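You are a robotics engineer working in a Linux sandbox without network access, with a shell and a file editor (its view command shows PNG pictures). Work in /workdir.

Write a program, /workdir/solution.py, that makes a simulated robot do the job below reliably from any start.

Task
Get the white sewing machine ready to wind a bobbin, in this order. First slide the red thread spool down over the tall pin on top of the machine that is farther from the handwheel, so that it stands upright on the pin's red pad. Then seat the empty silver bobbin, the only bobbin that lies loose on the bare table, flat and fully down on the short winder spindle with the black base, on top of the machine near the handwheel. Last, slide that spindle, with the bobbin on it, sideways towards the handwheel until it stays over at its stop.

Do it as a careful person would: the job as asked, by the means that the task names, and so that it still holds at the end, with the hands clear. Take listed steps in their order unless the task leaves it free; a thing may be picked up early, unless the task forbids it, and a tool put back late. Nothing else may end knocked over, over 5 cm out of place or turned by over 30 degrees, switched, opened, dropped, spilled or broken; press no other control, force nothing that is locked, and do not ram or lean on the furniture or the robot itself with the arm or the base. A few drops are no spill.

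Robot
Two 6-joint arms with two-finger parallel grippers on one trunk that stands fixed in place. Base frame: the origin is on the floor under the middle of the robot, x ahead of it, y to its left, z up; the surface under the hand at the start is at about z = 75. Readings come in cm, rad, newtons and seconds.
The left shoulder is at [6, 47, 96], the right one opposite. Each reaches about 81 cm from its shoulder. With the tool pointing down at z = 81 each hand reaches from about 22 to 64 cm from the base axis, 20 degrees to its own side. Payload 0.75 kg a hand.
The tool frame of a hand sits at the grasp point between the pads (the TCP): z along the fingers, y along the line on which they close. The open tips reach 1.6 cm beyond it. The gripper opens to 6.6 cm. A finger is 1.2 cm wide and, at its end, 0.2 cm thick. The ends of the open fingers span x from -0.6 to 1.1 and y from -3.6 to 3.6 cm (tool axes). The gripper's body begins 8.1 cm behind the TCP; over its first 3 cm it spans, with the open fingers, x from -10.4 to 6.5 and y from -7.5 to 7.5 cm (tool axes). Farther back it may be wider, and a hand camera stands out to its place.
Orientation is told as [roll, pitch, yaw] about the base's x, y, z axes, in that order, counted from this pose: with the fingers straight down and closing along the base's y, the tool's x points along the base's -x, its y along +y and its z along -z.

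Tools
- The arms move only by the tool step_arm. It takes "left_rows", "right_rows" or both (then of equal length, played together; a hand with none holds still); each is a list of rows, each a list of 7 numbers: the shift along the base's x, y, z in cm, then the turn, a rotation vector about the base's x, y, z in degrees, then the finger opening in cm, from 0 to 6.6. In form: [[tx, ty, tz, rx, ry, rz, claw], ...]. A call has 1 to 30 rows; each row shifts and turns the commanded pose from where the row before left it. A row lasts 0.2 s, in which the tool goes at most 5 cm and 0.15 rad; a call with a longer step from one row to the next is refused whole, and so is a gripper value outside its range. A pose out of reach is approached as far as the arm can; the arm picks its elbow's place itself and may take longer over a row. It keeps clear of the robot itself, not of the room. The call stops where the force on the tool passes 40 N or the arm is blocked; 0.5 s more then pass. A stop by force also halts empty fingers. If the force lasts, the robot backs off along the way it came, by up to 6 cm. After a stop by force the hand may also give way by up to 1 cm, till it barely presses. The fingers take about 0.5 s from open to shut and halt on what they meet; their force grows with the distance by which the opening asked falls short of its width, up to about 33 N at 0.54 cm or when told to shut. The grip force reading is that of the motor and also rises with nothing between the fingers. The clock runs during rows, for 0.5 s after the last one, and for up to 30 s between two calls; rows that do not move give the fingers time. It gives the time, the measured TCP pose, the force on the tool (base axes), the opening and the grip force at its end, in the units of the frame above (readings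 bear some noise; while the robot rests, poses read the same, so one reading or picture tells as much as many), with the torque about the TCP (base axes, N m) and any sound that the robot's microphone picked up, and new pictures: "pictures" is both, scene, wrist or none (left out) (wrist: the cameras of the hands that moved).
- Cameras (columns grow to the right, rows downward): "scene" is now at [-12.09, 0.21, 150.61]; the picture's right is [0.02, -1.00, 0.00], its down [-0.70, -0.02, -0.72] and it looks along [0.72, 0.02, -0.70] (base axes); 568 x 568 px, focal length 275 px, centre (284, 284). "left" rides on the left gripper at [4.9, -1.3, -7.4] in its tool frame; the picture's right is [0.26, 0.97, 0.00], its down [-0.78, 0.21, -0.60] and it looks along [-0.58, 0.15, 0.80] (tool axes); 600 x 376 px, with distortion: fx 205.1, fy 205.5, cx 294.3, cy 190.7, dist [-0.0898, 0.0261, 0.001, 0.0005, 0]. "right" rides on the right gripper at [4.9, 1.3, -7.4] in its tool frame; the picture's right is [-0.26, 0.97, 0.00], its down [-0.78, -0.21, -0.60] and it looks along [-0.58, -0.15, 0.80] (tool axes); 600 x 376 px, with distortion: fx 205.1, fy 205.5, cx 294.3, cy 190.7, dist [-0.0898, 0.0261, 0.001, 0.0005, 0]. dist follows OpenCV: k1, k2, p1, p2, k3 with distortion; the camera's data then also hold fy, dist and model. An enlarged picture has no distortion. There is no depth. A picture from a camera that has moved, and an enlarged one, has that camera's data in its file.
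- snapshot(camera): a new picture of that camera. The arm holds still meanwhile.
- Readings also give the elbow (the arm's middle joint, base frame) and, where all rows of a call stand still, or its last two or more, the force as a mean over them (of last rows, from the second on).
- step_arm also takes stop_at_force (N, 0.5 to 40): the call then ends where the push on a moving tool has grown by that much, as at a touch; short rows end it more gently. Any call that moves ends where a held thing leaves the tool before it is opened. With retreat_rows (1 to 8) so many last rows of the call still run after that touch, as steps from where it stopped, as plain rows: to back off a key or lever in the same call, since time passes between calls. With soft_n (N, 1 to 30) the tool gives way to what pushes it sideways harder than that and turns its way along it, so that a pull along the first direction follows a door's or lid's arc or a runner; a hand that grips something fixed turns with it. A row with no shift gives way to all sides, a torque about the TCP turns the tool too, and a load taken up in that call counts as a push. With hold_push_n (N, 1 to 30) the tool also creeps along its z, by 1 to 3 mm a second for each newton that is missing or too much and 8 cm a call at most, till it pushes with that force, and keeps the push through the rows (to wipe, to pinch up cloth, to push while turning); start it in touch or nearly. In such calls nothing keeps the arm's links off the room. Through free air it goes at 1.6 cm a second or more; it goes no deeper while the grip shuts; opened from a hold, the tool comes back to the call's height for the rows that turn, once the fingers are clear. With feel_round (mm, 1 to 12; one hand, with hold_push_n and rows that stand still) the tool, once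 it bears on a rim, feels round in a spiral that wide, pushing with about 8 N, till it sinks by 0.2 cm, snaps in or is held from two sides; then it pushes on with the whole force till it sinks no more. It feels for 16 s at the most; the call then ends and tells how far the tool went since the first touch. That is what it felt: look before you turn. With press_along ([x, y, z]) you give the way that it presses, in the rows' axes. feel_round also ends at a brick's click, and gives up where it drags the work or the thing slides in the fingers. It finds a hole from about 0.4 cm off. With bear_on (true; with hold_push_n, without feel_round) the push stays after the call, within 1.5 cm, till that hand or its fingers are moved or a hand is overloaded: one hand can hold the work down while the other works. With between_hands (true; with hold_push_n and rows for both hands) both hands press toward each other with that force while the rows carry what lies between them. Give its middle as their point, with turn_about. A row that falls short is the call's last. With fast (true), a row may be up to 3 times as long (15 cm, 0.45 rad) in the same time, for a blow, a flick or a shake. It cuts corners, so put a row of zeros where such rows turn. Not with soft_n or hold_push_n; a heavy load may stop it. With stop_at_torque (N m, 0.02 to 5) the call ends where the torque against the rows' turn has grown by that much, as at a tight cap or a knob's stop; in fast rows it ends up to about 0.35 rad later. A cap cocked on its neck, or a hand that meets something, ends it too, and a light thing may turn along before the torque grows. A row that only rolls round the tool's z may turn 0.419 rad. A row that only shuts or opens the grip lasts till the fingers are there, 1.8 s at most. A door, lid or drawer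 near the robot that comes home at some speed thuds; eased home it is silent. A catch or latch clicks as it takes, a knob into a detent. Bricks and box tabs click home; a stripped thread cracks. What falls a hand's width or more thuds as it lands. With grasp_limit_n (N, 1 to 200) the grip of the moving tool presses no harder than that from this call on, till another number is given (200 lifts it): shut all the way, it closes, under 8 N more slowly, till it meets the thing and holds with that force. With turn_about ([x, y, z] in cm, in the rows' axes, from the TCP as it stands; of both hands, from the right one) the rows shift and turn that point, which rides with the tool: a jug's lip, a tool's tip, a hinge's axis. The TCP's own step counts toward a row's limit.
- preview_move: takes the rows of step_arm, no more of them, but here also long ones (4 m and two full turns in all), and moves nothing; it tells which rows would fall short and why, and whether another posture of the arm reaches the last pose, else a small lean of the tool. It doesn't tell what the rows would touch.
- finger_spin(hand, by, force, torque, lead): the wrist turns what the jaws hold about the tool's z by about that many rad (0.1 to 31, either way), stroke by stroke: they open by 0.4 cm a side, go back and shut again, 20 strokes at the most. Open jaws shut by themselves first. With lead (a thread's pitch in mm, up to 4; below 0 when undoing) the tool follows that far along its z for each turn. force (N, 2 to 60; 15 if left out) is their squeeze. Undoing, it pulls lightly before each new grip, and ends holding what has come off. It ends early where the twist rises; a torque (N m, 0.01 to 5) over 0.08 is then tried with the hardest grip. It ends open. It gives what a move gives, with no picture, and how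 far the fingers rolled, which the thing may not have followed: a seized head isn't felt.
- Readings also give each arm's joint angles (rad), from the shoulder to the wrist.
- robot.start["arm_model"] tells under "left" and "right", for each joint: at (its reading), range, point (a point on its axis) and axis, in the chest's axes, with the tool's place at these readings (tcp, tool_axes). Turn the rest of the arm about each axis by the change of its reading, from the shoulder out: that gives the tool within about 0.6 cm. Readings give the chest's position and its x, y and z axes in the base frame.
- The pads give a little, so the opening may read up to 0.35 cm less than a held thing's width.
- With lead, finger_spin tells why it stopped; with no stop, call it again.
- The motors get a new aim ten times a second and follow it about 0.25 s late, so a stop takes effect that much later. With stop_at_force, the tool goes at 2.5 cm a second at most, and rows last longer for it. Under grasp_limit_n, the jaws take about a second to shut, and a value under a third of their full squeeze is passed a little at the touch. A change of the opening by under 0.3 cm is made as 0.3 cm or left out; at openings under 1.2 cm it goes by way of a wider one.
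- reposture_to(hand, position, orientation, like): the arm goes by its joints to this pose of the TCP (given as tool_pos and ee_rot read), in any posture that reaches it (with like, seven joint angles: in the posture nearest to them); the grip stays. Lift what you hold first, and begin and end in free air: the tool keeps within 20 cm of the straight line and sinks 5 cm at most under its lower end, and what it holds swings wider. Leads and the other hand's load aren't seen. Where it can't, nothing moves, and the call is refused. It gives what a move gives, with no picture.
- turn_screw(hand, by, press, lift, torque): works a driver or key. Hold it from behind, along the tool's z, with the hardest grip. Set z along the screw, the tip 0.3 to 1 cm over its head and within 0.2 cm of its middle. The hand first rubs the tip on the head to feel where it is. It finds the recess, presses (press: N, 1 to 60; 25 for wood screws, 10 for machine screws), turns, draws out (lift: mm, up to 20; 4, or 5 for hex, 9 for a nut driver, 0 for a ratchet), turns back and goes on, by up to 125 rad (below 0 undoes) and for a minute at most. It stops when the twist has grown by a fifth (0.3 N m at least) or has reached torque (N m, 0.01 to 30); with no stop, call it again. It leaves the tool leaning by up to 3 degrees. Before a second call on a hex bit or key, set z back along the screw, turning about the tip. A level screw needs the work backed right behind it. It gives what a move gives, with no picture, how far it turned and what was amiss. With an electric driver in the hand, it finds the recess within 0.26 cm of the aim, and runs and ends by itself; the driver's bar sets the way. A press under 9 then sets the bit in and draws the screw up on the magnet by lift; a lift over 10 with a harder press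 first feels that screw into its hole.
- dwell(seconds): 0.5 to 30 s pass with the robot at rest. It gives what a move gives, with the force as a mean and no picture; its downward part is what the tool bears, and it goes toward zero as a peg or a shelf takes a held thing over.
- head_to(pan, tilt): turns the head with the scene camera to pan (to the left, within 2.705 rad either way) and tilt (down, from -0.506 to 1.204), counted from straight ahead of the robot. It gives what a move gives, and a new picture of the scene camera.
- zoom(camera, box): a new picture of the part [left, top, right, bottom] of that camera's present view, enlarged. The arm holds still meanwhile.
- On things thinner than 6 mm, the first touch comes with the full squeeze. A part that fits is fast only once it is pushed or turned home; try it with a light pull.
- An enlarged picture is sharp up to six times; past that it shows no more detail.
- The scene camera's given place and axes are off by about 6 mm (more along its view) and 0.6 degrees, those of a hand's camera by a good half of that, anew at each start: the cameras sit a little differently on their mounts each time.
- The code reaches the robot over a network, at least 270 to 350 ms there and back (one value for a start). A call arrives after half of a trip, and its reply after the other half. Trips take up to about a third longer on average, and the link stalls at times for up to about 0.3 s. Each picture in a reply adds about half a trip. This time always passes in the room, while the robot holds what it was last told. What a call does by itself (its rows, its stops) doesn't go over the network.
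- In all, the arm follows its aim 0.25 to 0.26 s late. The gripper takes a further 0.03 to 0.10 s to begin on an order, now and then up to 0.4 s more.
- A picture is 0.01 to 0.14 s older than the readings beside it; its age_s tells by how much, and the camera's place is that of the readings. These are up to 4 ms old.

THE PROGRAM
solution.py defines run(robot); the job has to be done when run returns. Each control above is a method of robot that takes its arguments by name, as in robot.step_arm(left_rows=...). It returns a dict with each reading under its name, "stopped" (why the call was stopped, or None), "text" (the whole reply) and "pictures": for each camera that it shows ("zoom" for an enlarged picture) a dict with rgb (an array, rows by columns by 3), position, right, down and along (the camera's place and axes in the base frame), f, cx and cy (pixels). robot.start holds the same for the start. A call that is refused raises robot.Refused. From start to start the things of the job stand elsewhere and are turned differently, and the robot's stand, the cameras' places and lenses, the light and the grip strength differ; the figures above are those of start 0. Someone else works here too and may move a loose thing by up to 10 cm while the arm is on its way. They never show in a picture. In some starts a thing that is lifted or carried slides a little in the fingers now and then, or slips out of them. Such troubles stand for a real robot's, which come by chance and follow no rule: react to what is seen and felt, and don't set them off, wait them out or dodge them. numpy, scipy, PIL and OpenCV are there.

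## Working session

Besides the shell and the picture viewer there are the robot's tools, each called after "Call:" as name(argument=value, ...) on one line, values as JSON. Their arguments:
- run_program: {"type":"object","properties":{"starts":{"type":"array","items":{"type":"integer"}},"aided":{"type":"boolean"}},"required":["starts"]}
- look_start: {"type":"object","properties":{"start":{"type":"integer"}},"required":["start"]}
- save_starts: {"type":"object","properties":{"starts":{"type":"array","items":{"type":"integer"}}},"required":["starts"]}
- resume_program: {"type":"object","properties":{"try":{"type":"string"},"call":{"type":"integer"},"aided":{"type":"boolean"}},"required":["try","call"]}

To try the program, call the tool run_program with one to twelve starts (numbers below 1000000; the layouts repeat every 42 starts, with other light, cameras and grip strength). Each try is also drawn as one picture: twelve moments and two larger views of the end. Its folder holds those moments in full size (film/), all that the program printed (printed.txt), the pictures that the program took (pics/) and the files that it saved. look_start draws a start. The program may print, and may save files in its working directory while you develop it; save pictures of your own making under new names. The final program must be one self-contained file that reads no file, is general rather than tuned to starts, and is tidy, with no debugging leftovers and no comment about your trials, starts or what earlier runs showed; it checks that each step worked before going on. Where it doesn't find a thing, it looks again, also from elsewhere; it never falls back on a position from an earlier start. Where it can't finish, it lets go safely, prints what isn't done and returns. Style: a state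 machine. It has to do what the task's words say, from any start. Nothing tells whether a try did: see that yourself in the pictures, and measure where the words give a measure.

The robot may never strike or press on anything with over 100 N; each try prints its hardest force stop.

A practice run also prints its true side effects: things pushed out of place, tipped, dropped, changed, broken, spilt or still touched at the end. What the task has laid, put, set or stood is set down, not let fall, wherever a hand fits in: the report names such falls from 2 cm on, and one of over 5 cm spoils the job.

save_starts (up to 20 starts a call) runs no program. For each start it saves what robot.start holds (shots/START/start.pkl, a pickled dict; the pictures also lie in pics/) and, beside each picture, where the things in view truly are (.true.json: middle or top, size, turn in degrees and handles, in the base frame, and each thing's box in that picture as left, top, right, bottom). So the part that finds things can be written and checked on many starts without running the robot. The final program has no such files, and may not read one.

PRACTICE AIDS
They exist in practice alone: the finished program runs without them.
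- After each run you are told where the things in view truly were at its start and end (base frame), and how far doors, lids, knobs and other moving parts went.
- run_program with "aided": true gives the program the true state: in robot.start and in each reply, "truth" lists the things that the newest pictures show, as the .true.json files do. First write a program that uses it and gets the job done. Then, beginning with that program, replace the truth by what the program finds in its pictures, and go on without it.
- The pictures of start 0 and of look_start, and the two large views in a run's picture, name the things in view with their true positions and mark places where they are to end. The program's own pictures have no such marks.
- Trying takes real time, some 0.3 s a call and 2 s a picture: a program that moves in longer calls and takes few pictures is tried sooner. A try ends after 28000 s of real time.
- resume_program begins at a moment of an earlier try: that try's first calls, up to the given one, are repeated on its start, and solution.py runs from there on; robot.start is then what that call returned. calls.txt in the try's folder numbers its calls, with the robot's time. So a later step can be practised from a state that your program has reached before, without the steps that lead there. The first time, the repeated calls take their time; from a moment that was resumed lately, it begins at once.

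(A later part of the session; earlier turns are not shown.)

```bash
cd /workdir && cat src/10_geometry.py src/20_vision.py src/30_shapes.py
```

```text
"""Get the sewing machine ready to wind a bobbin: spool on its pin, bobbin on the winder, winder over.

Lengths are in cm, angles in rad, poses are 4 x 4 matrices in the base frame unless said otherwise.
"""
import itertools
from collections import namedtuple

import cv2
import numpy as np
from scipy.ndimage import gaussian_filter1d
from scipy.sparse.csgraph import dijkstra
from scipy.spatial import ConvexHull
from scipy.spatial.transform import Rotation

X, Y, Z = np.eye(3)
DEG = np.pi / 180


# ---------------------------------------------------------------- geometry

def unit(v):
    return v / np.maximum(np.linalg.norm(v, axis=-1, keepdims=True), 1e-12)


def rot(vector):
    return Rotation.from_rotvec(vector).as_matrix()


def rotvec(axes):
    return Rotation.from_matrix(axes).as_rotvec()


def frame(place=(0, 0, 0), axes=np.eye(3)):
    pose = np.eye(4)
    pose[:3, :3], pose[:3, 3] = axes, place
    return pose


def inverse(pose):
    return frame(-pose[:3, :3].T @ pose[:3, 3], pose[:3, :3].T)


def carry(pose, points):
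    return np.asarray(points, float) @ pose[:3, :3].T + pose[:3, 3]


def shifted(pose, shift):
    return frame(shift) @ pose


def turned(pose, turn, pivot):
    return frame(pivot, rot(turn)) @ frame(-np.asarray(pivot)) @ pose


def swing(a, b):
    """The shortest turn that takes direction a to direction b."""
    axis = np.cross(a, b)
    return unit(axis) * np.arctan2(np.linalg.norm(axis), a @ b)


def heading(v):
    return np.arctan2(v[1], v[0])


def level(angle):
    return np.array([np.cos(angle), np.sin(angle), 0.0])


def ball(centre, radius):
    """Points all round a place, to frame a picture with."""
    directions = unit(np.array([d for d in itertools.product((-1, 0, 1), repeat=3) if any(d)], float))
    return centre + radius * directions


class Solid:
    """A convex body, kept as its bounding planes and as points along its edges."""

    def __init__(self, normals, offsets, points):
        self.normals, self.offsets, self.points = normals, offsets, points
        self.low, self.high = points.min(0), points.max(0)

    @classmethod
    def hull(cls, corners, spacing=1.0):
        corners = np.asarray(corners, float)
        hull = ConvexHull(corners)
        planes = np.unique(hull.equations.round(6), axis=0)
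        on = abs(corners @ planes[:, :3].T + planes[:, 3]) < 1e-3
        points = [np.linspace(corners[i], corners[j], 2 + int(np.linalg.norm(corners[i] - corners[j]) / spacing))
                  for i, j in itertools.combinations(hull.vertices, 2) if (on[i] & on[j]).sum() > 1]
        return cls(planes[:, :3], planes[:, 3], np.unique(np.vstack(points).round(6), axis=0))

    @classmethod
    def box(cls, xs, ys, zs, spacing=1.5):
        return cls.hull(list(itertools.product(xs, ys, zs)), spacing)

    @classmethod
    def post(cls, x, y, z0, z1, radius, end_radius=None, sides=24):
        rim = np.array([level(a) for a in np.arange(sides) * 2 * np.pi / sides])
        return cls.hull(np.vstack([[x, y, z0] + radius * rim, [x, y, z1] + (end_radius or radius) * rim]))

    def at(self, pose):
        normals = self.normals @ pose[:3, :3].T
        return Solid(normals, self.offsets - normals @ pose[:3, 3], carry(pose, self.points))

    def distance(self, points):
        return (points @ self.normals.T + self.offsets).max(-1)

    def clearance(self, other, enough):
        """A lower bound on the gap to another solid, good to know up to `enough`."""
        apart = np.maximum(self.low - other.high, other.low - self.high).max()
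        if apart >= enough:
            return apart
        return min(self.distance(other.points).min(), other.distance(self.points).min())

    def hides(self, eye, points, slack):
        """Which of the points lie behind the solid, grown by `slack`, as seen from the eye."""
        start = self.normals @ eye + self.offsets - slack
        rate = (points - eye) @ self.normals.T
        crossing = -start / np.where(abs(rate) < 1e-9, 1e-9, rate)
        enter = np.where(rate < 0, crossing, 0).max(1)
        leave = np.where(rate >= 0, crossing, 1).min(1)
        return np.maximum(enter, 0) < np.minimum(leave, 1)


def placed(solids, pose):
    return [solid.at(pose) for solid in solids]


def clearance(movers, obstacles, enough=5.0):
    return min([enough] + [a.clearance(b, enough) for a in movers for b in obstacles])


# ---------------------------------------------------------------- fitting shapes to pictures
#
# A shape is a list of edges. An edge's cue tells how its inner side differs from its outer one:
# 'red' or 'pale' (more or less red), 'dark' or 'bright', or 'any'.

Outline = namedtuple('Outline', 'points tangents inward cues tags')
Fit = namedtuple('Fit', 'pose quality support')
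POLARITY = {'red': (1, 0), 'pale': (-1, 0), 'dark': (0, -1), 'bright': (0, 1), 'any': (0, 0)}


class Ring:
    """A level circle or, with a thickness below it, the silhouette of a disc from above."""

    def __init__(self, x, y, z, radius, cue, count=32, tag='', thickness=0.0):
        self.cue, self.tag, self.thickness = cue, tag, thickness
        self.out = np.array([level(a) for a in (np.arange(count) + 0.5) * 2 * np.pi / count])
        self.points = [x, y, z] + radius * self.out

    def trace(self, eye):
        near = ((eye - self.points) * self.out).sum(1, keepdims=True) > 0
        return self.points - near * self.thickness * Z, np.cross(Z, self.out), -self.out


class Flanks:
    """The two sides of an upright cylinder."""

    def __init__(self, x, y, z0, z1, radius, cue, count=10, tag=''):
        self.cue, self.tag, self.radius = cue, tag, radius
        self.axis = np.linspace([x, y, z0], [x, y, z1], 2 * count + 1)[1::2]

    def trace(self, eye):
        to_eye = eye - self.axis[0]
        half = np.arccos(min(1.0, self.radius / np.hypot(*to_eye[:2])))
        out = np.repeat([level(heading(to_eye) + half), level(heading(to_eye) - half)], len(self.axis), axis=0)
        return np.tile(self.axis, (2, 1)) + self.radius * out, np.tile(Z, (len(out), 1)), -out


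class Shape:
    def __init__(self, edges, solids):
        self.edges, self.solids = edges, solids

    def outline(self, pose, eye):
        """The edge points that the shape itself doesn't hide."""
        eye = carry(inverse(pose), eye)
        traces = [edge.trace(eye) for edge in self.edges]
        points, tangents, inward = (np.vstack(part) for part in zip(*traces))
        counts = [len(trace[0]) for trace in traces]
        cues = np.repeat([POLARITY[edge.cue] for edge in self.edges], counts, axis=0)
        tags = np.repeat([edge.tag for edge in self.edges], counts)
        seen = np.ones(len(points), bool)
        for solid in self.solids:
            seen &= ~solid.hides(eye, points, -0.004)
        axes = pose[:3, :3].T
        return Outline(carry(pose, points[seen]), tangents[seen] @ axes, inward[seen] @ axes, cues[seen], tags[seen])


def camera_pose(picture):
    u, _, vt = np.linalg.svd(np.column_stack([picture['right'], picture['down'], picture['along']]))
    return frame(picture['position'], u @ vt)


def tones(rgb):
    """Redness and brightness, both as logarithms so that they hardly depend on the light."""
    rgb = rgb + 8
    return np.stack([np.log(2 * rgb[..., 0] / (rgb[..., 1] + rgb[..., 2])), np.log(rgb.mean(-1))], -1)


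class View:
    """An enlarged picture, its camera's pose, and the solids that stand in the way."""

    def __init__(self, picture, pose, blockers=()):
        self.rgb = picture['rgb'].astype(np.float32)
        self.pose, self.eye, self.blockers = pose, pose[:3, 3], list(blockers)
        self.focal = picture['f']
        self.centre = np.array([picture['cx'], picture['cy']]) - 0.5
        self.size = np.array(self.rgb.shape[1::-1])
        grain = np.median(abs(self.rgb - cv2.blur(self.rgb, (3, 3))))
        self.faint = 0.6 + 0.5 * grain
        self.fields = {}

    def project(self, points):
        local = carry(inverse(self.pose), points)
        return self.focal * local[..., :2] / np.maximum(local[..., 2:], 1e-3) + self.centre

    def ray(self, pixel):
        return unit(self.pose[:3, :3] @ np.append(pixel - self.centre, self.focal))

    def shows(self, points, margin=4):
        pixels = self.project(points)
        seen = ((pixels >= margin) & (pixels < self.size - margin)).all(1)
        for solid in self.blockers:
            seen &= ~solid.hides(self.eye, points, 0.04)
        return seen

    def sample(self, pixels):
        where = pixels.astype(np.float32).reshape(len(pixels), -1, 2)
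        colours = cv2.remap(self.rgb, where, None, cv2.INTER_LINEAR, borderMode=cv2.BORDER_REPLICATE)
        return colours.reshape(pixels.shape[:-1] + (3,))

    def trace(self, shape, pose, clip=True):
        """The shape's outline, with its pixels and their inward normals."""
        line = shape.outline(pose, self.eye)
        if clip:
            seen = self.shows(line.points)
            line = Outline(*(part[seen] for part in line))
        pixels = self.project(line.points)
        normals = unit(self.project(line.points + 0.01 * line.tangents) - pixels)[:, ::-1] * [1, -1]
        side = ((self.project(line.points + 0.01 * line.inward) - pixels) * normals).sum(1)
        return line, pixels, normals * np.where(side < 0, -1, 1)[:, None]

    def nearest_edges(self, pixels, normals, cues, reach):
        """How far along its normal each pixel lies from a fitting edge, and how clear that edge is."""
        steps = np.arange(-reach - 4, reach + 5)
        along = normals[:, ::-1] * [1, -1]
        grid = (pixels[:, None, None] + steps[:, None, None] * normals[:, None, None]
                + np.arange(-2, 3)[:, None] * along[:, None, None])
        profile = self.sample(grid).mean(2)
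        slope = np.linalg.norm(gaussian_filter1d(profile, 1.0, axis=1, order=1), axis=2)
        before, peak, after = slope[:, 3:-5], slope[:, 4:-4], slope[:, 5:-3]
        tone = tones(profile)
        contrast = ((tone[:, 6:-2] - tone[:, 2:-6]) * cues[:, None]).sum(2)
        fitting = np.where(cues.any(1)[:, None], np.clip(contrast / 0.12, 0, 1), 1)
        clear = ((peak >= before) & (peak > after)) * fitting * peak ** 2 / (peak ** 2 + self.faint ** 2)
        offset = steps[4:-4] + np.clip(0.5 * (before - after) / np.minimum(before - 2 * peak + after, -1e-6), -0.5, 0.5)
        best = (clear * peak ** 0.3 * np.exp(-(offset / reach) ** 2)).argmax(1)
        rows = np.arange(len(pixels))
        return offset[rows, best], clear[rows, best]

    def edge_fields(self, shrink):
        """Directions of the edges in redness, in brightness and (as doubled angles) in any colour."""
        if shrink not in self.fields:
            small = cv2.resize(cv2.GaussianBlur(self.rgb, (0, 0), 0.45 * shrink), None, fx=1 / shrink, fy=1 / shrink,
                               interpolation=cv2.INTER_AREA)
            gy, gx = np.gradient(tones(small), axis=(0, 1))
            scale = np.sqrt(gx ** 2 + gy ** 2 + 0.05 ** 2)
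            cy, cx = np.gradient(small, axis=(0, 1))
            total = (cx ** 2 + cy ** 2).sum(2) + (2 * self.faint) ** 2
            layers = [*np.moveaxis(gx / scale, 2, 0), *np.moveaxis(gy / scale, 2, 0),
                      (cx ** 2 - cy ** 2).sum(2) / total, 2 * (cx * cy).sum(2) / total]
            self.fields[shrink] = [cv2.GaussianBlur(layer.astype(np.float32), (0, 0), 0.8) for layer in layers]
        return self.fields[shrink]

    def slide(self, shape, pose, reach, shrink):
        """Slide the shape's outline over the picture: the best match and its shift in pixels."""
        line, pixels, normals = self.trace(shape, pose, clip=False)
        fields = self.edge_fields(shrink)
        span = int(reach / shrink) + 1
        match = np.zeros((2 * span + 1, 2 * span + 1), np.float32)
        height, width = fields[0].shape
        nx, ny = normals.T
        weights = np.column_stack([line.cues * nx[:, None], line.cues * ny[:, None],
                                   np.column_stack([nx * nx - ny * ny, 2 * nx * ny]) * ~line.cues.any(1)[:, None]])
        corners = np.rint(((pixels + 0.5) / shrink - 0.5).clip(-1e4, 1e4)).astype(int) - span
        for (u, v), weight in zip(corners, weights.astype(np.float32)):
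            u0, u1, v0, v1 = max(u, 0), min(u + len(match), width), max(v, 0), min(v + len(match), height)
            if u0 < u1 and v0 < v1:
                for k in np.flatnonzero(weight):
                    match[v0 - v:v1 - v, u0 - u:u1 - u] += weight[k] * fields[k][v0:v1, u0:u1]
        v, u = np.unravel_index(match.argmax(), match.shape)
        return match[v, u] / max(len(pixels), 1), (np.array([u, v]) - span) * shrink

    def refine(self, shape, guess, slack, reach=8):
        """Pull the shape onto the picture's edges, as far from the guess as the slack allows."""
        pose, pivot = guess, guess[:3, 3] if slack.pivot is None else slack.pivot
        for reach in [r for r in (32, 20, 13, 8, 5, 3, 2, 2) if r <= reach]:
            line, pixels, normals = self.trace(shape, pose)
            if len(pixels) < 16:
                return Fit(pose, 0.0, {})
            offset, clear = self.nearest_edges(pixels, normals, line.cues, reach)
            moves = [np.cross(axis, line.points - pivot) for axis in np.eye(3)] + list(np.eye(3))
            rates = np.column_stack([((self.project(line.points + 1e-4 * move) - pixels) * normals).sum(1) / 1e-4
                                     for move in moves])
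            change, step = pose @ inverse(guess), np.zeros(6)
            strayed = np.append(rotvec(change[:3, :3]), carry(change, pivot) - pivot)
            for _ in range(4):
                weight = clear / (1 + ((offset - rates @ step) / (0.3 * reach)) ** 2) ** 2 / 4
                step = np.linalg.solve(rates.T @ (rates * weight[:, None]) + slack.stiffness,
                                       rates.T @ (weight * offset) - slack.stiffness @ strayed)
            pose = shifted(turned(pose, step[:3], pivot), step[3:])
        found = clear * np.exp(-((offset - rates @ step) / 1.2) ** 2)
        return Fit(pose, found.sum() / max(len(found), 80), {tag: found[line.tags == tag].mean() for tag in set(line.tags)})

    def matches(self, shape, guesses, slack, reach, plane=None, tries=3, pulls=(8,), shrink=2):
        """Search round each guess, `reach` pixels wide, and refine the likeliest; the best fit comes first.

        A guess is moved within the plane of that normal, or else swung about the eye.
        """
        fits = []
        for _, shift, guess in sorted(((*self.slide(shape, guess, reach, shrink), guess) for guess in guesses),
                                      key=lambda match: -match[0])[:tries]:
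            middle = shape.outline(guess, self.eye).points.mean(0) - self.eye
            sight = self.ray(self.project(self.eye + middle) + shift)
            if plane is None:
                guess = turned(guess, swing(unit(middle), sight), self.eye)
            else:
                guess = shifted(guess, sight * (middle @ plane) / (sight @ plane) - middle)
            fits += [self.refine(shape, guess, slack, pull) for pull in pulls]
        return sorted(fits, key=lambda fit: -fit.quality)

    def variants(self, shape, pose, depths, rolls=(0,)):
        """The pose made nearer or farther by these shares, and rolled about the line of sight."""
        middle = shape.outline(pose, self.eye).points.mean(0)
        sight = middle - self.eye
        return [turned(shifted(pose, depth * sight), roll * unit(sight), middle) for depth in depths for roll in rolls]

    def span(self, length, point):
        """How many pixels a length covers at that place."""
        return self.focal * length / np.linalg.norm(point - self.eye)


class Slack:
    """How far a pose may be turned about a pivot (else its origin), and shifted, along the given axes."""

    def __init__(self, turn, shift, pivot=None, axes=np.eye(3)):
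        self.pivot, self.stiffness = pivot, np.zeros((6, 6))
        for k, spread in ((0, turn), (3, shift)):
            self.stiffness[k:k + 3, k:k + 3] = axes @ np.diag(1 / (np.ones(3) * spread) ** 2) @ axes.T


# ---------------------------------------------------------------- the things

TABLE = 75.0

# Spool and bobbin: the origin is in the middle, z runs along the hole.
SPOOL_HALF, SPOOL_RADIUS = 2.4, 1.2
BOBBIN_HALF, BOBBIN_RADIUS = 0.575, 1.025


def spool_shape(thread):
    belly, shoulder, flange, neck = 1.16, 1.9, 2.165, 1.025
    edges = [Flanks(0, 0, -shoulder, shoulder, belly, thread, 20, 'thread')]
    solids = [Solid.post(0, 0, -shoulder, shoulder, belly)]
    for end in (-1, 1):
        edges += [Ring(0, 0, end * SPOOL_HALF, SPOOL_RADIUS, 'any', 40, 'face'),
                  Ring(0, 0, end * flange, SPOOL_RADIUS, 'any', 32, 'rim'),
                  Ring(0, 0, end * flange, neck, thread, 32, 'neck'),
                  Ring(0, 0, end * SPOOL_HALF, 0.35, 'dark', 12, 'hole')]
        solids += [Solid.post(0, 0, end * flange, end * SPOOL_HALF, SPOOL_RADIUS),
                   Solid.post(0, 0, end * shoulder, end * flange, belly, neck)]
    return Shape(edges, solids)


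def bobbin_shape():
    flange, hub = 0.495, 0.4
    edges, solids = [Flanks(0, 0, -flange, flange, hub, 'any', 8, 'hub')], [Solid.post(0, 0, -flange, flange, hub)]
    for end in (-1, 1):
        edges += [Ring(0, 0, end * BOBBIN_HALF, BOBBIN_RADIUS, 'any', 40, 'face'),
                  Ring(0, 0, end * flange, BOBBIN_RADIUS, 'any', 32, 'rim'),
                  Ring(0, 0, end * BOBBIN_HALF, 0.3, 'dark', 20, 'hole')]
        solids.append(Solid.post(0, 0, end * flange, end * BOBBIN_HALF, BOBBIN_RADIUS))
    return Shape(edges, solids)


# The machine: the origin is on the pad of the pin far from the handwheel, x to the back, -y to the handwheel.
PAD_HEIGHT, PIN_LENGTH = 104.6, 5.2
PINS = (0.0, -4.6)
SEAT = np.array([-1.8, -8.6, 0.3])
SPINDLE_LENGTH, WINDER_TRAVEL = 1.41, 0.8
STOP = (-1.8, -11.3)


def pin_shape(y):
    return Shape([Ring(0, y, 0, 1.3, 'red', 40, 'pad', 0.075), Flanks(0, y, 0.3, PIN_LENGTH, 0.24, 'any', 12, 'pin'),
                  Ring(0, y, PIN_LENGTH, 0.24, 'any', 8, 'tip')],
                 [Solid.post(0, y, 0, PIN_LENGTH, 0.24)])


def winder_shape(slid):
    x, y, seat, point = SEAT[0], SEAT[1] - slid, SEAT[2], SEAT[2] + SPINDLE_LENGTH
    return Shape([Ring(x, y, seat - 0.01, 0.69, 'dark', 40, 'base', 0.08), Ring(x, y, point, 0.2, 'any', 12, 'point'),
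                  Flanks(x, y, 0.6, 1.45, 0.28, 'any', 8, 'spindle')],
                 [Solid.post(x, y, seat, 1.49, 0.28), Solid.post(x, y, 1.49, point, 0.28, 0.2)])


def joined(*shapes):
    return Shape([edge for shape in shapes for edge in shape.edges], [s for shape in shapes for s in shape.solids])


SPOOL, ANY_SPOOL, BOBBIN = spool_shape('red'), spool_shape('any'), bobbin_shape()
STOP_POST = Shape([Flanks(*STOP, 0.1, 0.85, 0.6, 'any', 6, 'stop'), Ring(*STOP, 1.13, 0.45, 'any', 20, 'stop')],
                  [Solid.post(*STOP, -0.1, 0.98, 0.6), Solid.post(*STOP, 0.98, 1.13, 0.6, 0.45)])
FIXED_TOP = joined(pin_shape(PINS[0]), pin_shape(PINS[1]), STOP_POST)
TOP = joined(FIXED_TOP, winder_shape(0))
TOP_MIDDLE = np.array([-0.9, -5.4, 2.0])

MACHINE_BODY = [Solid.box((-10.2, 4.0), (-14.6, 24.2), (-29.6, -21.4)),
                Solid.box((-7.6, 3.6), (-14.6, 21.5), (-21.4, -0.8)),
                Solid.box((-10.5, -7), (-12, -3), (-24, -2.8)),
                Solid.box((-5.6, 2), (-17.5, -14), (-9.4, -1.8))]
MACHINE_TOP = Solid.box((-7.3, 3.3), (-14.3, 21.2), (-3, -0.05))
MACHINE_FITTINGS = [Solid.box((-6.7, -3), (-3.4, 12), (-0.1, 0.95)), Solid.post(-1.6, 7.8, -0.1, 0.9, 0.7, sides=8),
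                    Solid.box((-4.2, -2.8), (-4.3, -2.9), (-0.1, 1.1)), Solid.box((-4.2, -2.8), (11.5, 12.9), (-0.1, 1.1)),
                    Solid.post(*STOP, -0.1, 1.15, 0.62, sides=12)]
PIN_SOLIDS = [Solid.post(0, y, 0, PIN_LENGTH, 0.25, sides=8) for y in PINS]
SPINDLE_SOLID = Solid.post(*SEAT[:2], 0, SEAT[2] + SPINDLE_LENGTH, 0.3, sides=8)
BEHIND_MACHINE = Solid.box((16, 60), (-120, 120), (-30, 70), 500)
TABLE_TOP = Solid.box((-200, 200), (-200, 200), (TABLE - 50, TABLE), 500)


class Item(namedtuple('Item', 'name shape half radius opening pitch grips seat post post_length lookout first_look')):
    """A thing that goes on a post.

    It is best held at `pitch`. A grip tells where the fingers' lowest corner lies: so far beyond the thing's axis,
    so high above its foot. From `lookout` (back, up) over the post's tip the hand's camera has a free view.
    """
    __hash__, __eq__ = object.__hash__, object.__eq__

    def body(self, pose):
        return Solid.post(0, 0, -self.half, self.half, self.radius + 0.045, sides=10).at(pose)

    def on_post(self, machine, offset=(0, 0, 0)):
        return machine @ frame(self.seat + self.half * Z + offset)

    def offset(self, machine, pose):
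        """Where its foot is from the seat, in the machine's axes."""
        return carry(inverse(machine), pose[:3, 3] - self.half * pose[:3, 2] * np.sign(pose[2, 2])) - self.seat

    def rest_height(self, pose):
        return self.half if abs(pose[2, 2]) > 0.7 else self.radius

    def surroundings(self, pose, margin):
        return np.vstack([ball(carry(pose, end * self.half * Z), self.radius + margin) for end in (-1, 1)])


RED_SPOOL = Item('red spool', SPOOL, SPOOL_HALF, SPOOL_RADIUS, opening=4.6, pitch=36 * DEG,
                 grips=((0.8, 2.3), (0.8, 2.8), (0.8, 3.5), (0.35, 2.8)), seat=np.zeros(3), post=PIN_SOLIDS[0],
                 post_length=PIN_LENGTH, lookout=(6, 3), first_look=(-14, 27))
EMPTY_BOBBIN = Item('bobbin', BOBBIN, BOBBIN_HALF, BOBBIN_RADIUS, opening=3.8, pitch=52 * DEG,
                    grips=((0.25, 0.2), (0.05, 0.4), (0.0, 0.65)), seat=SEAT, post=SPINDLE_SOLID,
                    post_length=SPINDLE_LENGTH, lookout=(1.5, 5), first_look=(-14, -22))
```

```bash
cd /workdir && cat src/40_robot.py src/50_planning.py
```

```text
# ---------------------------------------------------------------- the robot

class Setback(Exception):
    """A step didn't work out; the job looks again and goes on from what it finds."""


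class Halt(Setback):
    """An arm stopped short of where it was sent."""


HAND_DOWN = np.diag([-1.0, 1.0, -1.0])
WRIST_TO_TOOL = np.array([[0.0, 0, 1], [0, 1, 0], [-1, 0, 0]])
UPPER_ARM, ELBOW_OFFSET, FOREARM, HAND_LENGTH = 30.0, 6.0, 30.0, 20.0
JOINT_LOW = np.array([-3.05, -1.815, 0.035, -3.05, -1.833, -3.05])
JOINT_HIGH = np.array([3.05, 1.222, 3.107, 3.05, 2.199, 3.05])
# Base, shoulder and elbow: the torque (N cm) at which they start to move, and their lag for each N cm.
JOINT_FRICTION = np.array([40.0, 280.0, 150.0])
JOINT_GIVE = np.array([4.7e-5, 6.5e-5, 3.5e-5])
WIDE_OPEN = 6.6

# Cross-sections of a finger: z, its span in x, and its span in y beyond half the opening.
FINGER = ((1.6, (-0.095, 0.9), (0.0, 0.175)), (-2.0, (-1.356, 1.603), (0.347, 1.791)),
          (-4.0, (-2.7, 2.9), (0.5, 2.7)), (-7.2, (-2.7, 2.9), (0.5, 2.7)))
FINGER_CORNERS = {side: np.array([[x, side * y, z] for z, xs, ys in FINGER for x in xs for y in ys]) for side in (1, -1)}
FINGER_SOLIDS = [(side, Solid.hull(corners[part], 0.5))
                 for side, corners in FINGER_CORNERS.items() for part in (slice(0, 8), slice(4, 16))]
PALM = [Solid.box((-2.5, 3.1), (-7.9, 7.9), (-10.4, -6.8)), Solid.box((-11.4, 0), (-2.6, 2.6), (-14.4, -9.6)),
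        Solid.box((-4, 3.8), (-4.2, 4.2), (-23, -10))]
LENS_CASE = Solid.box((-1.1, 1.1), (-1.1, 1.1), (-1.1, 1.1), 1.0)
FOREARM_SOLID = Solid.box((-3, FOREARM), (-4, 4), (-3.5, 3.5), 3.0)
TRUNK = [Solid.box((-40, 18.3), (-62, 62), (79.5, 83.5), 3.0),
         *(Solid.post(6, y, 83.5, 100, 9, sides=8) for y in (47, -47))]


def tool_axes(pitch, azimuth):
    """The fingers point `pitch` below the horizon, towards `azimuth`, and close horizontally."""
    return rot(azimuth * Z) @ rot((pitch - np.pi / 2) * Y) @ HAND_DOWN


def fingers(gap):
    return [solid.at(frame(side * gap / 2 * Y)) for side, solid in FINGER_SOLIDS]


class Fingertip:
    """The silhouette of a finger's end, an edge like Ring and Flanks."""
    cue, tag = 'dark', 'finger'

    def __init__(self, side, gap):
        self.corners = FINGER_CORNERS[side][:8] + side * gap / 2 * Y

    def trace(self, eye):
        rays = self.corners - eye
        rim = self.corners[ConvexHull(rays[:, :2] / rays[:, 2:]).vertices]
        points, tangents = [], []
        for a, b in zip(rim, np.roll(rim, 1, axis=0)):
            if max(a[2], b[2]) > 0:
                for t in np.linspace(0.08, 0.92, 4 + int(3 * np.linalg.norm(b - a))):
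                    points.append(a + t * (b - a))
                    tangents.append(unit(b - a))
        points = np.array(points)
        return points, np.array(tangents), unit(self.corners.mean(0) - points)


def zoom_on(robot, camera, lens, pose, points):
    """An enlarged picture of the points, or None if they are out of the camera's view."""
    local = carry(inverse(pose), points)
    local = local[local[:, 2] > 0.5 * np.linalg.norm(local, axis=1)]
    if not len(local):
        return None
    flat = local[:, :2] / local[:, 2:]
    k1, k2 = lens.get('dist', (0, 0))[:2]
    r2 = (flat ** 2).sum(1, keepdims=True)
    size = np.array(lens['rgb'].shape[1::-1], float)
    pixels = (lens['f'] * flat * (1 + k1 * r2 + k2 * r2 ** 2) + [lens['cx'], lens['cy']]).clip(0, size)
    low, high = pixels.min(0), pixels.max(0)
    if (high - low).min() < 1:
        return None
    span = size * max(((high - low) / size).max(), 1 / 6)
    corner = ((low + high - span) / 2).clip(0, size - span)
    return robot.zoom(camera=camera, box=[*corner.tolist(), *(corner + span).tolist()])['pictures']['zoom']


class Head:
    def __init__(self, robot):
        self.robot, self.lens = robot, robot.start['pictures']['scene']

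    def turn(self, pan, tilt):
        reply = self.robot.head_to(pan=float(np.clip(pan, -2.7, 2.7)), tilt=float(np.clip(tilt, -0.5, 1.2)))
        self.lens = reply['pictures']['scene']
        return self.lens

    def look(self, centre, radius, blockers=()):
        """An enlarged view round a place; the head turns to it if need be."""
        pose = camera_pose(self.lens)
        local = carry(inverse(pose), ball(centre, radius))
        if (self.lens['f'] * abs(local[:, :2]) > self.lens['cx'] * local[:, 2:]).any():
            sight = unit(centre - pose[:3, 3])
            pose = camera_pose(self.turn(heading(sight), -np.arcsin(sight[2])))
        picture = zoom_on(self.robot, 'scene', self.lens, pose, ball(centre, radius))
        return picture and View(picture, camera_pose(picture), blockers)


class Arm:
    """One arm with its hand and camera. Its poses are the read ones, turned by the twist that pictures reveal."""

    def __init__(self, robot, side):
        self.robot, self.side = robot, side
        self.sign = 1 if side == 'right' else -1
        self.shoulder = np.array([6.0, -47.0 * self.sign, 96.0])
        self.twist = frame()
        self.take(robot.start)
        self.aim, self.claw, self.heard = self.reading, min(self.gap, WIDE_OPEN), ''
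        self.lens = robot.start['pictures'][side]
        self.mount = inverse(self.pose) @ camera_pose(self.lens)
        self.case = LENS_CASE.at(frame([5.36, 1.42 * self.sign, -8.04]))
        self.calibrated = False

    def take(self, reply):
        def reading(name):
            return reply[f'{self.side}_{name}']
        self.place = np.array(reading('tool_pos'), float)
        self.reading = frame(self.place, Rotation.from_euler('xyz', reading('ee_rot')).as_matrix() @ HAND_DOWN)
        self.joints = np.delete(reading('joint angles'), 2)
        self.gap = reading('finger_gap')
        self.force = np.array(reply.get(f'{self.side}_mean force', reading('force')), float)

    @property
    def pose(self):
        return self.reading @ self.twist

    def is_holding(self):
        return self.claw == 0 and self.gap > 0.6

    # ---- kinematics

    def links(self, q):
        """The poses of the forearm and of the hand, as it would be read, at these joint angles."""
        upper = rot(self.sign * q[0] * Z) @ rot(q[1] * Y)
        forearm = frame(self.shoulder + upper @ [ELBOW_OFFSET, 0, UPPER_ARM], upper @ rot((q[2] - np.pi / 2) * Y))
        wrist = Rotation.from_euler('XYX', q[3:] * [self.sign, 1, self.sign]).as_matrix()
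        return forearm, forearm @ frame(FOREARM * X, wrist @ WRIST_TO_TOOL) @ frame(HAND_LENGTH * Z)

    def solve(self, reading):
        """The joint angles that give a reading, for both ways of the wrist; none if it is too far off."""
        axes = reading[:3, :3]
        wrist = reading[:3, 3] - HAND_LENGTH * axes[:, 2] - self.shoulder
        upper, reach = np.hypot(UPPER_ARM, ELBOW_OFFSET), np.linalg.norm(wrist)
        if not 5 < reach < upper + FOREARM:
            return []
        rise = np.arcsin(wrist[2] / reach) + np.arccos((upper ** 2 + reach ** 2 - FOREARM ** 2) / (2 * upper * reach))
        dip = np.pi - rise - np.arccos((upper ** 2 + FOREARM ** 2 - reach ** 2) / (2 * upper * FOREARM))
        shoulder = np.pi / 2 - rise - np.arctan2(ELBOW_OFFSET, UPPER_ARM)
        m = (rot(heading(wrist) * Z) @ rot(dip * Y)).T @ axes @ WRIST_TO_TOOL.T
        return [np.array([self.sign * heading(wrist), shoulder, np.pi / 2 + dip - shoulder,
                          self.sign * np.arctan2(way * m[1, 0], -way * m[2, 0]), way * np.arccos(m[0, 0].clip(-1, 1)),
                          self.sign * np.arctan2(way * m[0, 1], way * m[0, 2])]) for way in (1, -1)]

    def rates(self, q, point=(0, 0, 0)):
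        """How a point of the hand shifts, and how the hand turns, with each joint."""
        hand, moves = self.links(q)[1], [self.links(q + 1e-4 * joint)[1] for joint in np.eye(6)]
        return (np.column_stack([carry(move - hand, point) for move in moves]) / 1e-4,
                np.column_stack([rotvec(move[:3, :3] @ hand[:3, :3].T) for move in moves]) / 1e-4)

    def slack(self):
        """How far base, shoulder and elbow trail their commands because they stick, or bear on something."""
        return -JOINT_GIVE * (self.force @ self.rates(self.joints, -HAND_LENGTH * Z)[0][:, :3])

    def commanded(self):
        return min(self.solve(self.aim), key=lambda q: abs(q - self.joints).sum(), default=self.joints)

    def postures(self, pose):
        return self.solve(pose @ self.twist.T)

    def nearest_posture(self, pose, like):
        postures = self.postures(pose)
        if not postures:
            raise Setback(f'a pose is out of the {self.side} arm\'s reach')
        return min(postures, key=lambda q: abs(q - like).sum())

    def hand_at(self, q):
        return self.links(q)[1] @ self.twist

    def solids(self, q, gap, load=()):
        forearm, hand = self.links(q)
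        return placed([*fingers(gap), *PALM, self.case, *load], hand @ self.twist) + [FOREARM_SOLID.at(forearm)]

    def resting(self, pitch=60 * DEG):
        """Joint angles with the hand high up by the shoulder, out of the head's way."""
        return min(self.solve(frame(self.shoulder + [22, -4 * self.sign, 24], tool_axes(pitch, 0))), key=lambda q: abs(q[3]))

    # ---- moving

    def play(self, aims, rest=4):
        """Lead the commanded pose through these poses, one a row, and then keep still for some rows."""
        rows = [[*(b - a)[:3, 3].tolist(), *(rotvec(b[:3, :3] @ a[:3, :3].T) / DEG).tolist(), self.claw]
                for a, b in itertools.pairwise([self.aim, *aims])] + [[0.0] * 6 + [self.claw]] * rest
        for k in range(0, len(rows), 30):
            reply = self.robot.step_arm(**{f'{self.side}_rows': rows[k:k + 30]})
            self.take(reply)
            self.heard += str(reply.get('heard', ''))
            trouble = reply['stopped'] or next((key for key in reply if 'out of reach' in key), None)
            if trouble:
                self.aim = self.reading
                raise Halt(f'the {self.side} arm was held up: {trouble}')
        self.aim = [self.aim, *aims][-1]

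    def set_claw(self, opening):
        self.claw = float(opening)
        self.play([], 3)

    def swing_through(self, postures):
        """Go by the joints, through free air."""
        q, aims = self.commanded(), []
        for goal in postures:
            probes = [self.links(p)[1] for p in np.linspace(q, goal, 13)]
            rows = max(abs(goal - q).max() / 0.13,
                       *(12 * max(np.linalg.norm((b - a)[:3, 3]) / 3.5, np.linalg.norm(rotvec(b[:3, :3] @ a[:3, :3].T)) / 0.12)
                         for a, b in itertools.pairwise(probes)))
            steps = np.convolve(np.ones(1 + int(rows)), np.ones(3))
            aims += [self.links(q + t * (goal - q))[1] for t in np.cumsum(steps) / steps.sum()]
            q = goal
        self.play(aims)
        if abs(self.joints - q).max() > 0.3:
            raise Setback(f'the {self.side} arm came to another posture')

    def glide(self, goal, pace=1.0):
        """Go straight towards a pose, `pace` cm a row, taking up the slack of each joint that has to move."""
        start, reading = self.pose, self.reading
        shift, turn = goal[:3, 3] - self.place, rotvec(goal[:3, :3] @ start[:3, :3].T)
        count = 1 + int(max(np.linalg.norm(shift), 25 * np.linalg.norm(turn)) / pace)
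        q, aims, play = self.nearest_posture(start, self.joints), [], JOINT_GIVE * JOINT_FRICTION
        first = slack = self.slack().clip(-play, play)
        for t in np.arange(1, count + 1) / count:
            ahead = self.nearest_posture(shifted(turned(start, t * turn, self.place), t * shift), q)
            if abs(ahead - q).max() > 1.0:
                raise Setback(f'the {self.side} wrist would have to flip')
            slack, q = (slack + 5 * (ahead - q)[:3]).clip(-play, play), ahead
            pose = self.links(q + np.append(slack - first, np.zeros(3)))[1]
            aims.append(frame((self.aim + pose - reading)[:3, 3], pose[:3, :3] @ reading[:3, :3].T @ self.aim[:3, :3]))
        self.play(aims)

    def nudge(self, shift, relax=(0, 0, 0)):
        """Add a small shift to the command, and let off these shares of the slack.

        The shoulder, which sticks the most, is spared at the cost of a slight turn of the hand.
        """
        q = self.commanded()
        shifts, turns = self.rates(q)
        ease = np.linalg.inv(np.diag([1, 60, 1, 3, 1, 1]) + 2 * turns.T @ turns)
        step = ease @ shifts.T @ np.linalg.solve(shifts @ ease @ shifts.T, shift)
        step[:3] -= self.slack() * relax
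        self.play([self.links(q + share * step)[1] for share in (0.5, 1)], 2)

    def settle(self, goal, across=0.1, upright=0.15, pace=1.0, tries=6):
        """Glide to a pose and correct until the readings agree with it; whether they do."""
        for _ in range(tries):
            if self.is_at(goal, across, upright):
                break
            self.glide(goal, pace)
        return self.is_at(goal, across, upright)

    def is_at(self, goal, across, upright):
        miss = goal[:3, 3] - self.place
        turn = np.linalg.norm(rotvec(goal[:3, :3] @ self.pose[:3, :3].T))
        return np.hypot(*miss[:2]) < across and abs(miss[2]) < upright and turn < 0.01 + across / 10

    # ---- seeing

    def look(self, points, blockers=()):
        pose = self.pose @ self.mount
        picture = zoom_on(self.robot, self.side, self.lens, pose, points)
        return picture and View(picture, pose, [*placed(fingers(self.gap), self.pose), *blockers])

    def calibrate(self):
        """Find where the camera really sits, from where it sees the fingertips; whether that worked."""
        tips = Shape([Fingertip(side, self.gap) for side in (1, -1)], [])
        picture = zoom_on(self.robot, self.side, self.lens, self.mount,
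                          np.vstack([ball([0.4, side * self.gap / 2, 0.6], 1.8) for side in (1, -1)]))
        view = View(picture, self.mount)
        guesses = [frame(depth * self.mount[:3, 2]) for depth in np.linspace(-1.2, 1.2, 9)]
        fit = view.matches(tips, guesses, Slack(0.3 * DEG, 0.5, view.eye), 0.1 * view.focal, self.mount[:3, 2])[0]
        if fit.quality > 0.6:
            self.mount, self.calibrated = inverse(fit.pose) @ self.mount, True
        return self.calibrated

    def untwist(self, turn):
        """Pictures showed that the hand is turned by this rotation vector from where it was thought to be."""
        self.twist = frame(axes=rot(self.reading[:3, :3].T @ turn)) @ self.twist


# ---------------------------------------------------------------- planning

PITCHES = np.array([12, 16, 20, 24, 28, 32, 36, 41, 46, 52, 60, 70, 80, 90, 105]) * DEG
SPINS = np.arange(36) * 10 * DEG
LOWEST_CORNER = np.array([0.9, 0.0, 1.6])
HOVER, LOOSE, AIR = 2.0, 0.9, 3.5

# Floors may be come close to; from obstacles the hand should keep its distance.
Room = namedtuple('Room', 'floors obstacles')
Move = namedtuple('Move', 'cost hand joints')
Plan = namedtuple('Plan', 'cost arm pick')


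def hold_for(item, pitch, grip):
    """The pose of an upright thing in the tool frame, for a pitch of the tool and a grip."""
    axes = tool_axes(pitch, 0).T
    return frame(LOWEST_CORNER + axes @ [-grip[0], 0, item.half - grip[1]], axes)


def backed(hand, back, up=0.0):
    return shifted(hand, up * Z - back * hand[:3, 2])


def stood_off(hand, back, up):
    return shifted(hand, up * Z - back * level(heading(hand[:3, 2])))


def reaching_path(item, hand):
    """Stations of reaching for a thing, each a pose of the hand and an opening."""
    return [(pose, item.opening) for pose in (backed(hand, 8, 5), backed(hand, 3, 0.6), hand)]


def pick_path(item, hand):
    return [*reaching_path(item, hand), (shifted(hand, 6 * Z), 2 * item.radius)]


def place_path(item, hand):
    """Stations of putting a thing on its post and leaving it there."""
    shut, tip = 2 * item.radius, shifted(hand, item.post_length * Z)
    return [(stood_off(tip, *item.lookout), shut), (shifted(tip, HOVER * Z), shut),
            (shifted(hand, item.post_length / 2 * Z), shut), *leaving_path(item, hand)]


def set_down_path(item, hand):
    return [(shifted(hand, 6 * Z), 2 * item.radius), *leaving_path(item, hand)]


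def leaving_path(item, hand):
    return [(pose, 2 * item.radius + LOOSE) for pose in (hand, backed(hand, 3, 1), backed(hand, 6, 4))]


def joint_distance(a, b):
    return np.linalg.norm((a - b) * [1, 1, 1, 0.5, 0.5, 0.3])


def strain(q):
    """How awkward a posture is: near a limit, stretched out, or with the wrist's rolls in line."""
    margin = np.minimum(q - JOINT_LOW, JOINT_HIGH - q).min()
    if margin < 0.05 or abs(q[4]) < 0.2 or q[2] < 0.4:
        return np.inf
    return (10 * max(0, 0.3 - margin) ** 2 + 10 * max(0, 0.55 - abs(q[4])) ** 2 + 10 * max(0, 1.05 - q[2]) ** 2
            + 0.05 * (q[3] ** 2 + q[5] ** 2))


def path_joints(arm, poses, near):
    """The least strained joint angles along some poses without a flip of the wrist, and their strain."""
    ways = []
    for pose in poses:
        ways.append(arm.postures(pose))
        if not ways[-1]:
            return np.inf, None
    paths = [path for path in np.swapaxes(ways, 0, 1) if abs(np.diff(path, axis=0)).max(initial=0) < 1.2]
    costs = [max(map(strain, path)) + (0 if near is None else 0.25 * joint_distance(path[-1], near)) for path in paths]
    return min(zip(costs, paths), key=lambda option: option[0], default=(np.inf, None))


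def crowding(arm, q, gap, room):
    """What a posture costs for coming near things."""
    solids = arm.solids(q, gap)
    space = clearance(solids, room.obstacles, 2.0)
    if space < 0.15 or clearance(solids, room.floors, 0.5) < 0.1:
        return np.inf
    return 0.6 / space - 0.3


def best_move(arm, hands, path, room, limit=np.inf, near=None):
    """Of some poses of the hand, the one whose path of stations is the easiest."""
    options = []
    for hand in hands:
        poses, gaps = zip(*path(hand))
        cost, joints = path_joints(arm, poses, near)
        options.append((cost, hand, joints, gaps))
    best = Move(limit, None, None)
    for cost, hand, joints, gaps in sorted(options, key=lambda option: option[0]):
        if cost >= best.cost:
            break
        worst = 0.0
        for k in np.argsort([arm.links(q)[1][2, 3] for q in joints]):
            worst = max(worst, crowding(arm, joints[k], gaps[k], room))
            if cost + worst >= best.cost:
                break
        else:
            best = Move(cost + worst, hand, joints)
    return best if best.hand is not None else None


def hands_round(pose, hold):
    """All poses of the hand, from above, that have a thing at `pose` in this hold, either end first."""
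    ends = (frame(), frame(axes=rot(np.pi * X)))
    hands = [pose @ end @ frame(axes=rot(spin * Z)) @ inverse(hold) for end in ends for spin in SPINS]
    return [hand for hand in hands if hand[2, 2] < -0.15 and abs(hand[2, 1]) < 0.1]


def holds_for(item):
    """The ways to hold a thing, each with its cost, the best first."""
    options = sorted((6 * (pitch - item.pitch) ** 2 + 0.4 * k, pitch, grip)
                     for pitch in PITCHES for k, grip in enumerate(item.grips))
    return [(cost, hold_for(item, pitch, grip)) for cost, pitch, grip in options]


def plan_transfer(arms, item, start, goal, goal_path, room, goal_room):
    """The easiest arm and pick to take a thing from `start` to `goal`, or None."""
    best = Plan(8.0, None, None)
    for (cost, hold), arm in itertools.product(holds_for(item), arms):
        place = best_move(arm, hands_round(goal, hold), lambda hand: goal_path(item, hand), goal_room, best.cost - cost)
        pick = place and best_move(arm, hands_round(start, hold), lambda hand: pick_path(item, hand), room,
                                   best.cost - cost - place.cost, place.joints[0])
        if pick:
            best = Plan(cost + place.cost + pick.cost, arm, pick)
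    return best if best.arm else None


def plan_shove(arms, item, start, shift, room):
    """The easiest arm and pick to move a thing on its post by a short shift, or None."""
    def path(hand):
        return reaching_path(item, hand) + leaving_path(item, shifted(hand, shift))

    best = Plan(8.0, None, None)
    for (cost, hold), arm in itertools.product(holds_for(item), arms):
        pick = best_move(arm, hands_round(start, hold), path, room, best.cost - cost)
        if pick:
            best = Plan(cost + pick.cost, arm, pick)
    return best if best.arm else None


def plan_look(arms, target, room):
    """An arm, and its joint angles, whose camera looks down on a place; None if there is none."""
    options = []
    for arm in arms:
        out = heading(target - arm.shoulder)
        turns = [tool_axes(pitch * DEG, out + aside * DEG) for pitch in (55, 70, 85) for aside in (-50, -25, 0, 25, 50)]
        hands = [frame(target - axes @ [-2, 0, distance], axes) for axes in turns for distance in (18, 26)]
        move = best_move(arm, hands, lambda hand: [(hand, WIDE_OPEN)], room, 3.0)
        if move:
            options.append((move.cost, arm, move.joints[0]))
    return min(options, key=lambda option: option[0])[1:] if options else None


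def waypoints(arm, ends, chance):
    """Postures to pass through: first above the ends and nearer the shoulder, then scattered between them."""
    for end in ends:
        hand = arm.hand_at(end)
        out = heading(hand[:3, 3] - arm.shoulder)
        for rise, closer, pitch in itertools.product((7, 16, 28), (0, 12), (None, 60 * DEG)):
            via = frame(hand[:3, 3] + rise * Z - closer * level(out), tool_axes(pitch, out) if pitch else hand[:3, :3])
            yield min(arm.postures(via), key=lambda q: abs(q - end).sum(), default=end)
    while True:
        yield ends[0] + chance.uniform() * (ends[1] - ends[0]) + chance.normal(0, [0.3, 0.45, 0.35, 0.3, 0.5, 0.3])


def route(arm, goal, obstacles, load=()):
    """Postures to swing through so as to reach the joint angles `goal` well clear of everything."""
    def space(q):
        return clearance(arm.solids(q, max(arm.claw, arm.gap), load), obstacles, 4.0)

    def is_free(i, j):
        steps = np.linspace(nodes[i], nodes[j], 3 + int(abs(nodes[i] - nodes[j]) @ [14, 14, 12, 5, 6, 3]))
        places = np.array([arm.links(q)[1][:3, 3] for q in steps])
        wanted = np.min([spaces[k] - 0.3 + 0.15 * np.linalg.norm(places - places[end], axis=1)
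                         for k, end in ((i, 0), (j, -1))], axis=0).clip(max=AIR)
        return all(space(q) >= least for q, least in zip(steps[1:-1], wanted[1:-1]))

    nodes, free = [arm.joints, goal], {}
    spaces = [space(q) for q in nodes]
    sides = [arm.hand_at(q)[1, 3] for q in nodes]
    low, high = [18, min(sides) - 15, TABLE + 9], [60, max(sides) + 15, 135]
    vias = waypoints(arm, nodes[:2], np.random.default_rng(0))
    for count in (0, 60, 150, 400):
        for q in itertools.islice(vias, count):
            place = arm.hand_at(q)[:3, 3]
            if (min(*(q - JOINT_LOW), *(JOINT_HIGH - q)) > 0.1 and q[2] > 0.8 and (low < place).all()
                    and (place < high).all() and space(q) >= AIR):
                nodes.append(q)
                spaces.append(AIR)
        lengths = np.array([[0.3 + joint_distance(a, b) for b in nodes] for a in nodes])
        for _ in range(80):
            for edge in free:
                lengths[edge] *= free[edge]
            before = dijkstra(lengths, indices=1, return_predecessors=True)[1]
            path = [0]
            while before[path[-1]] >= 0:
                path.append(before[path[-1]])
            if len(path) == 1:
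                break
            for i, j in itertools.pairwise(path):
                if (i, j) not in free:
                    free[i, j] = free[j, i] = is_free(i, j)
                if not free[i, j]:
                    break
            else:
                return [nodes[k] for k in path[1:]]
    raise Setback(f'no free way for the {arm.side} arm')
```

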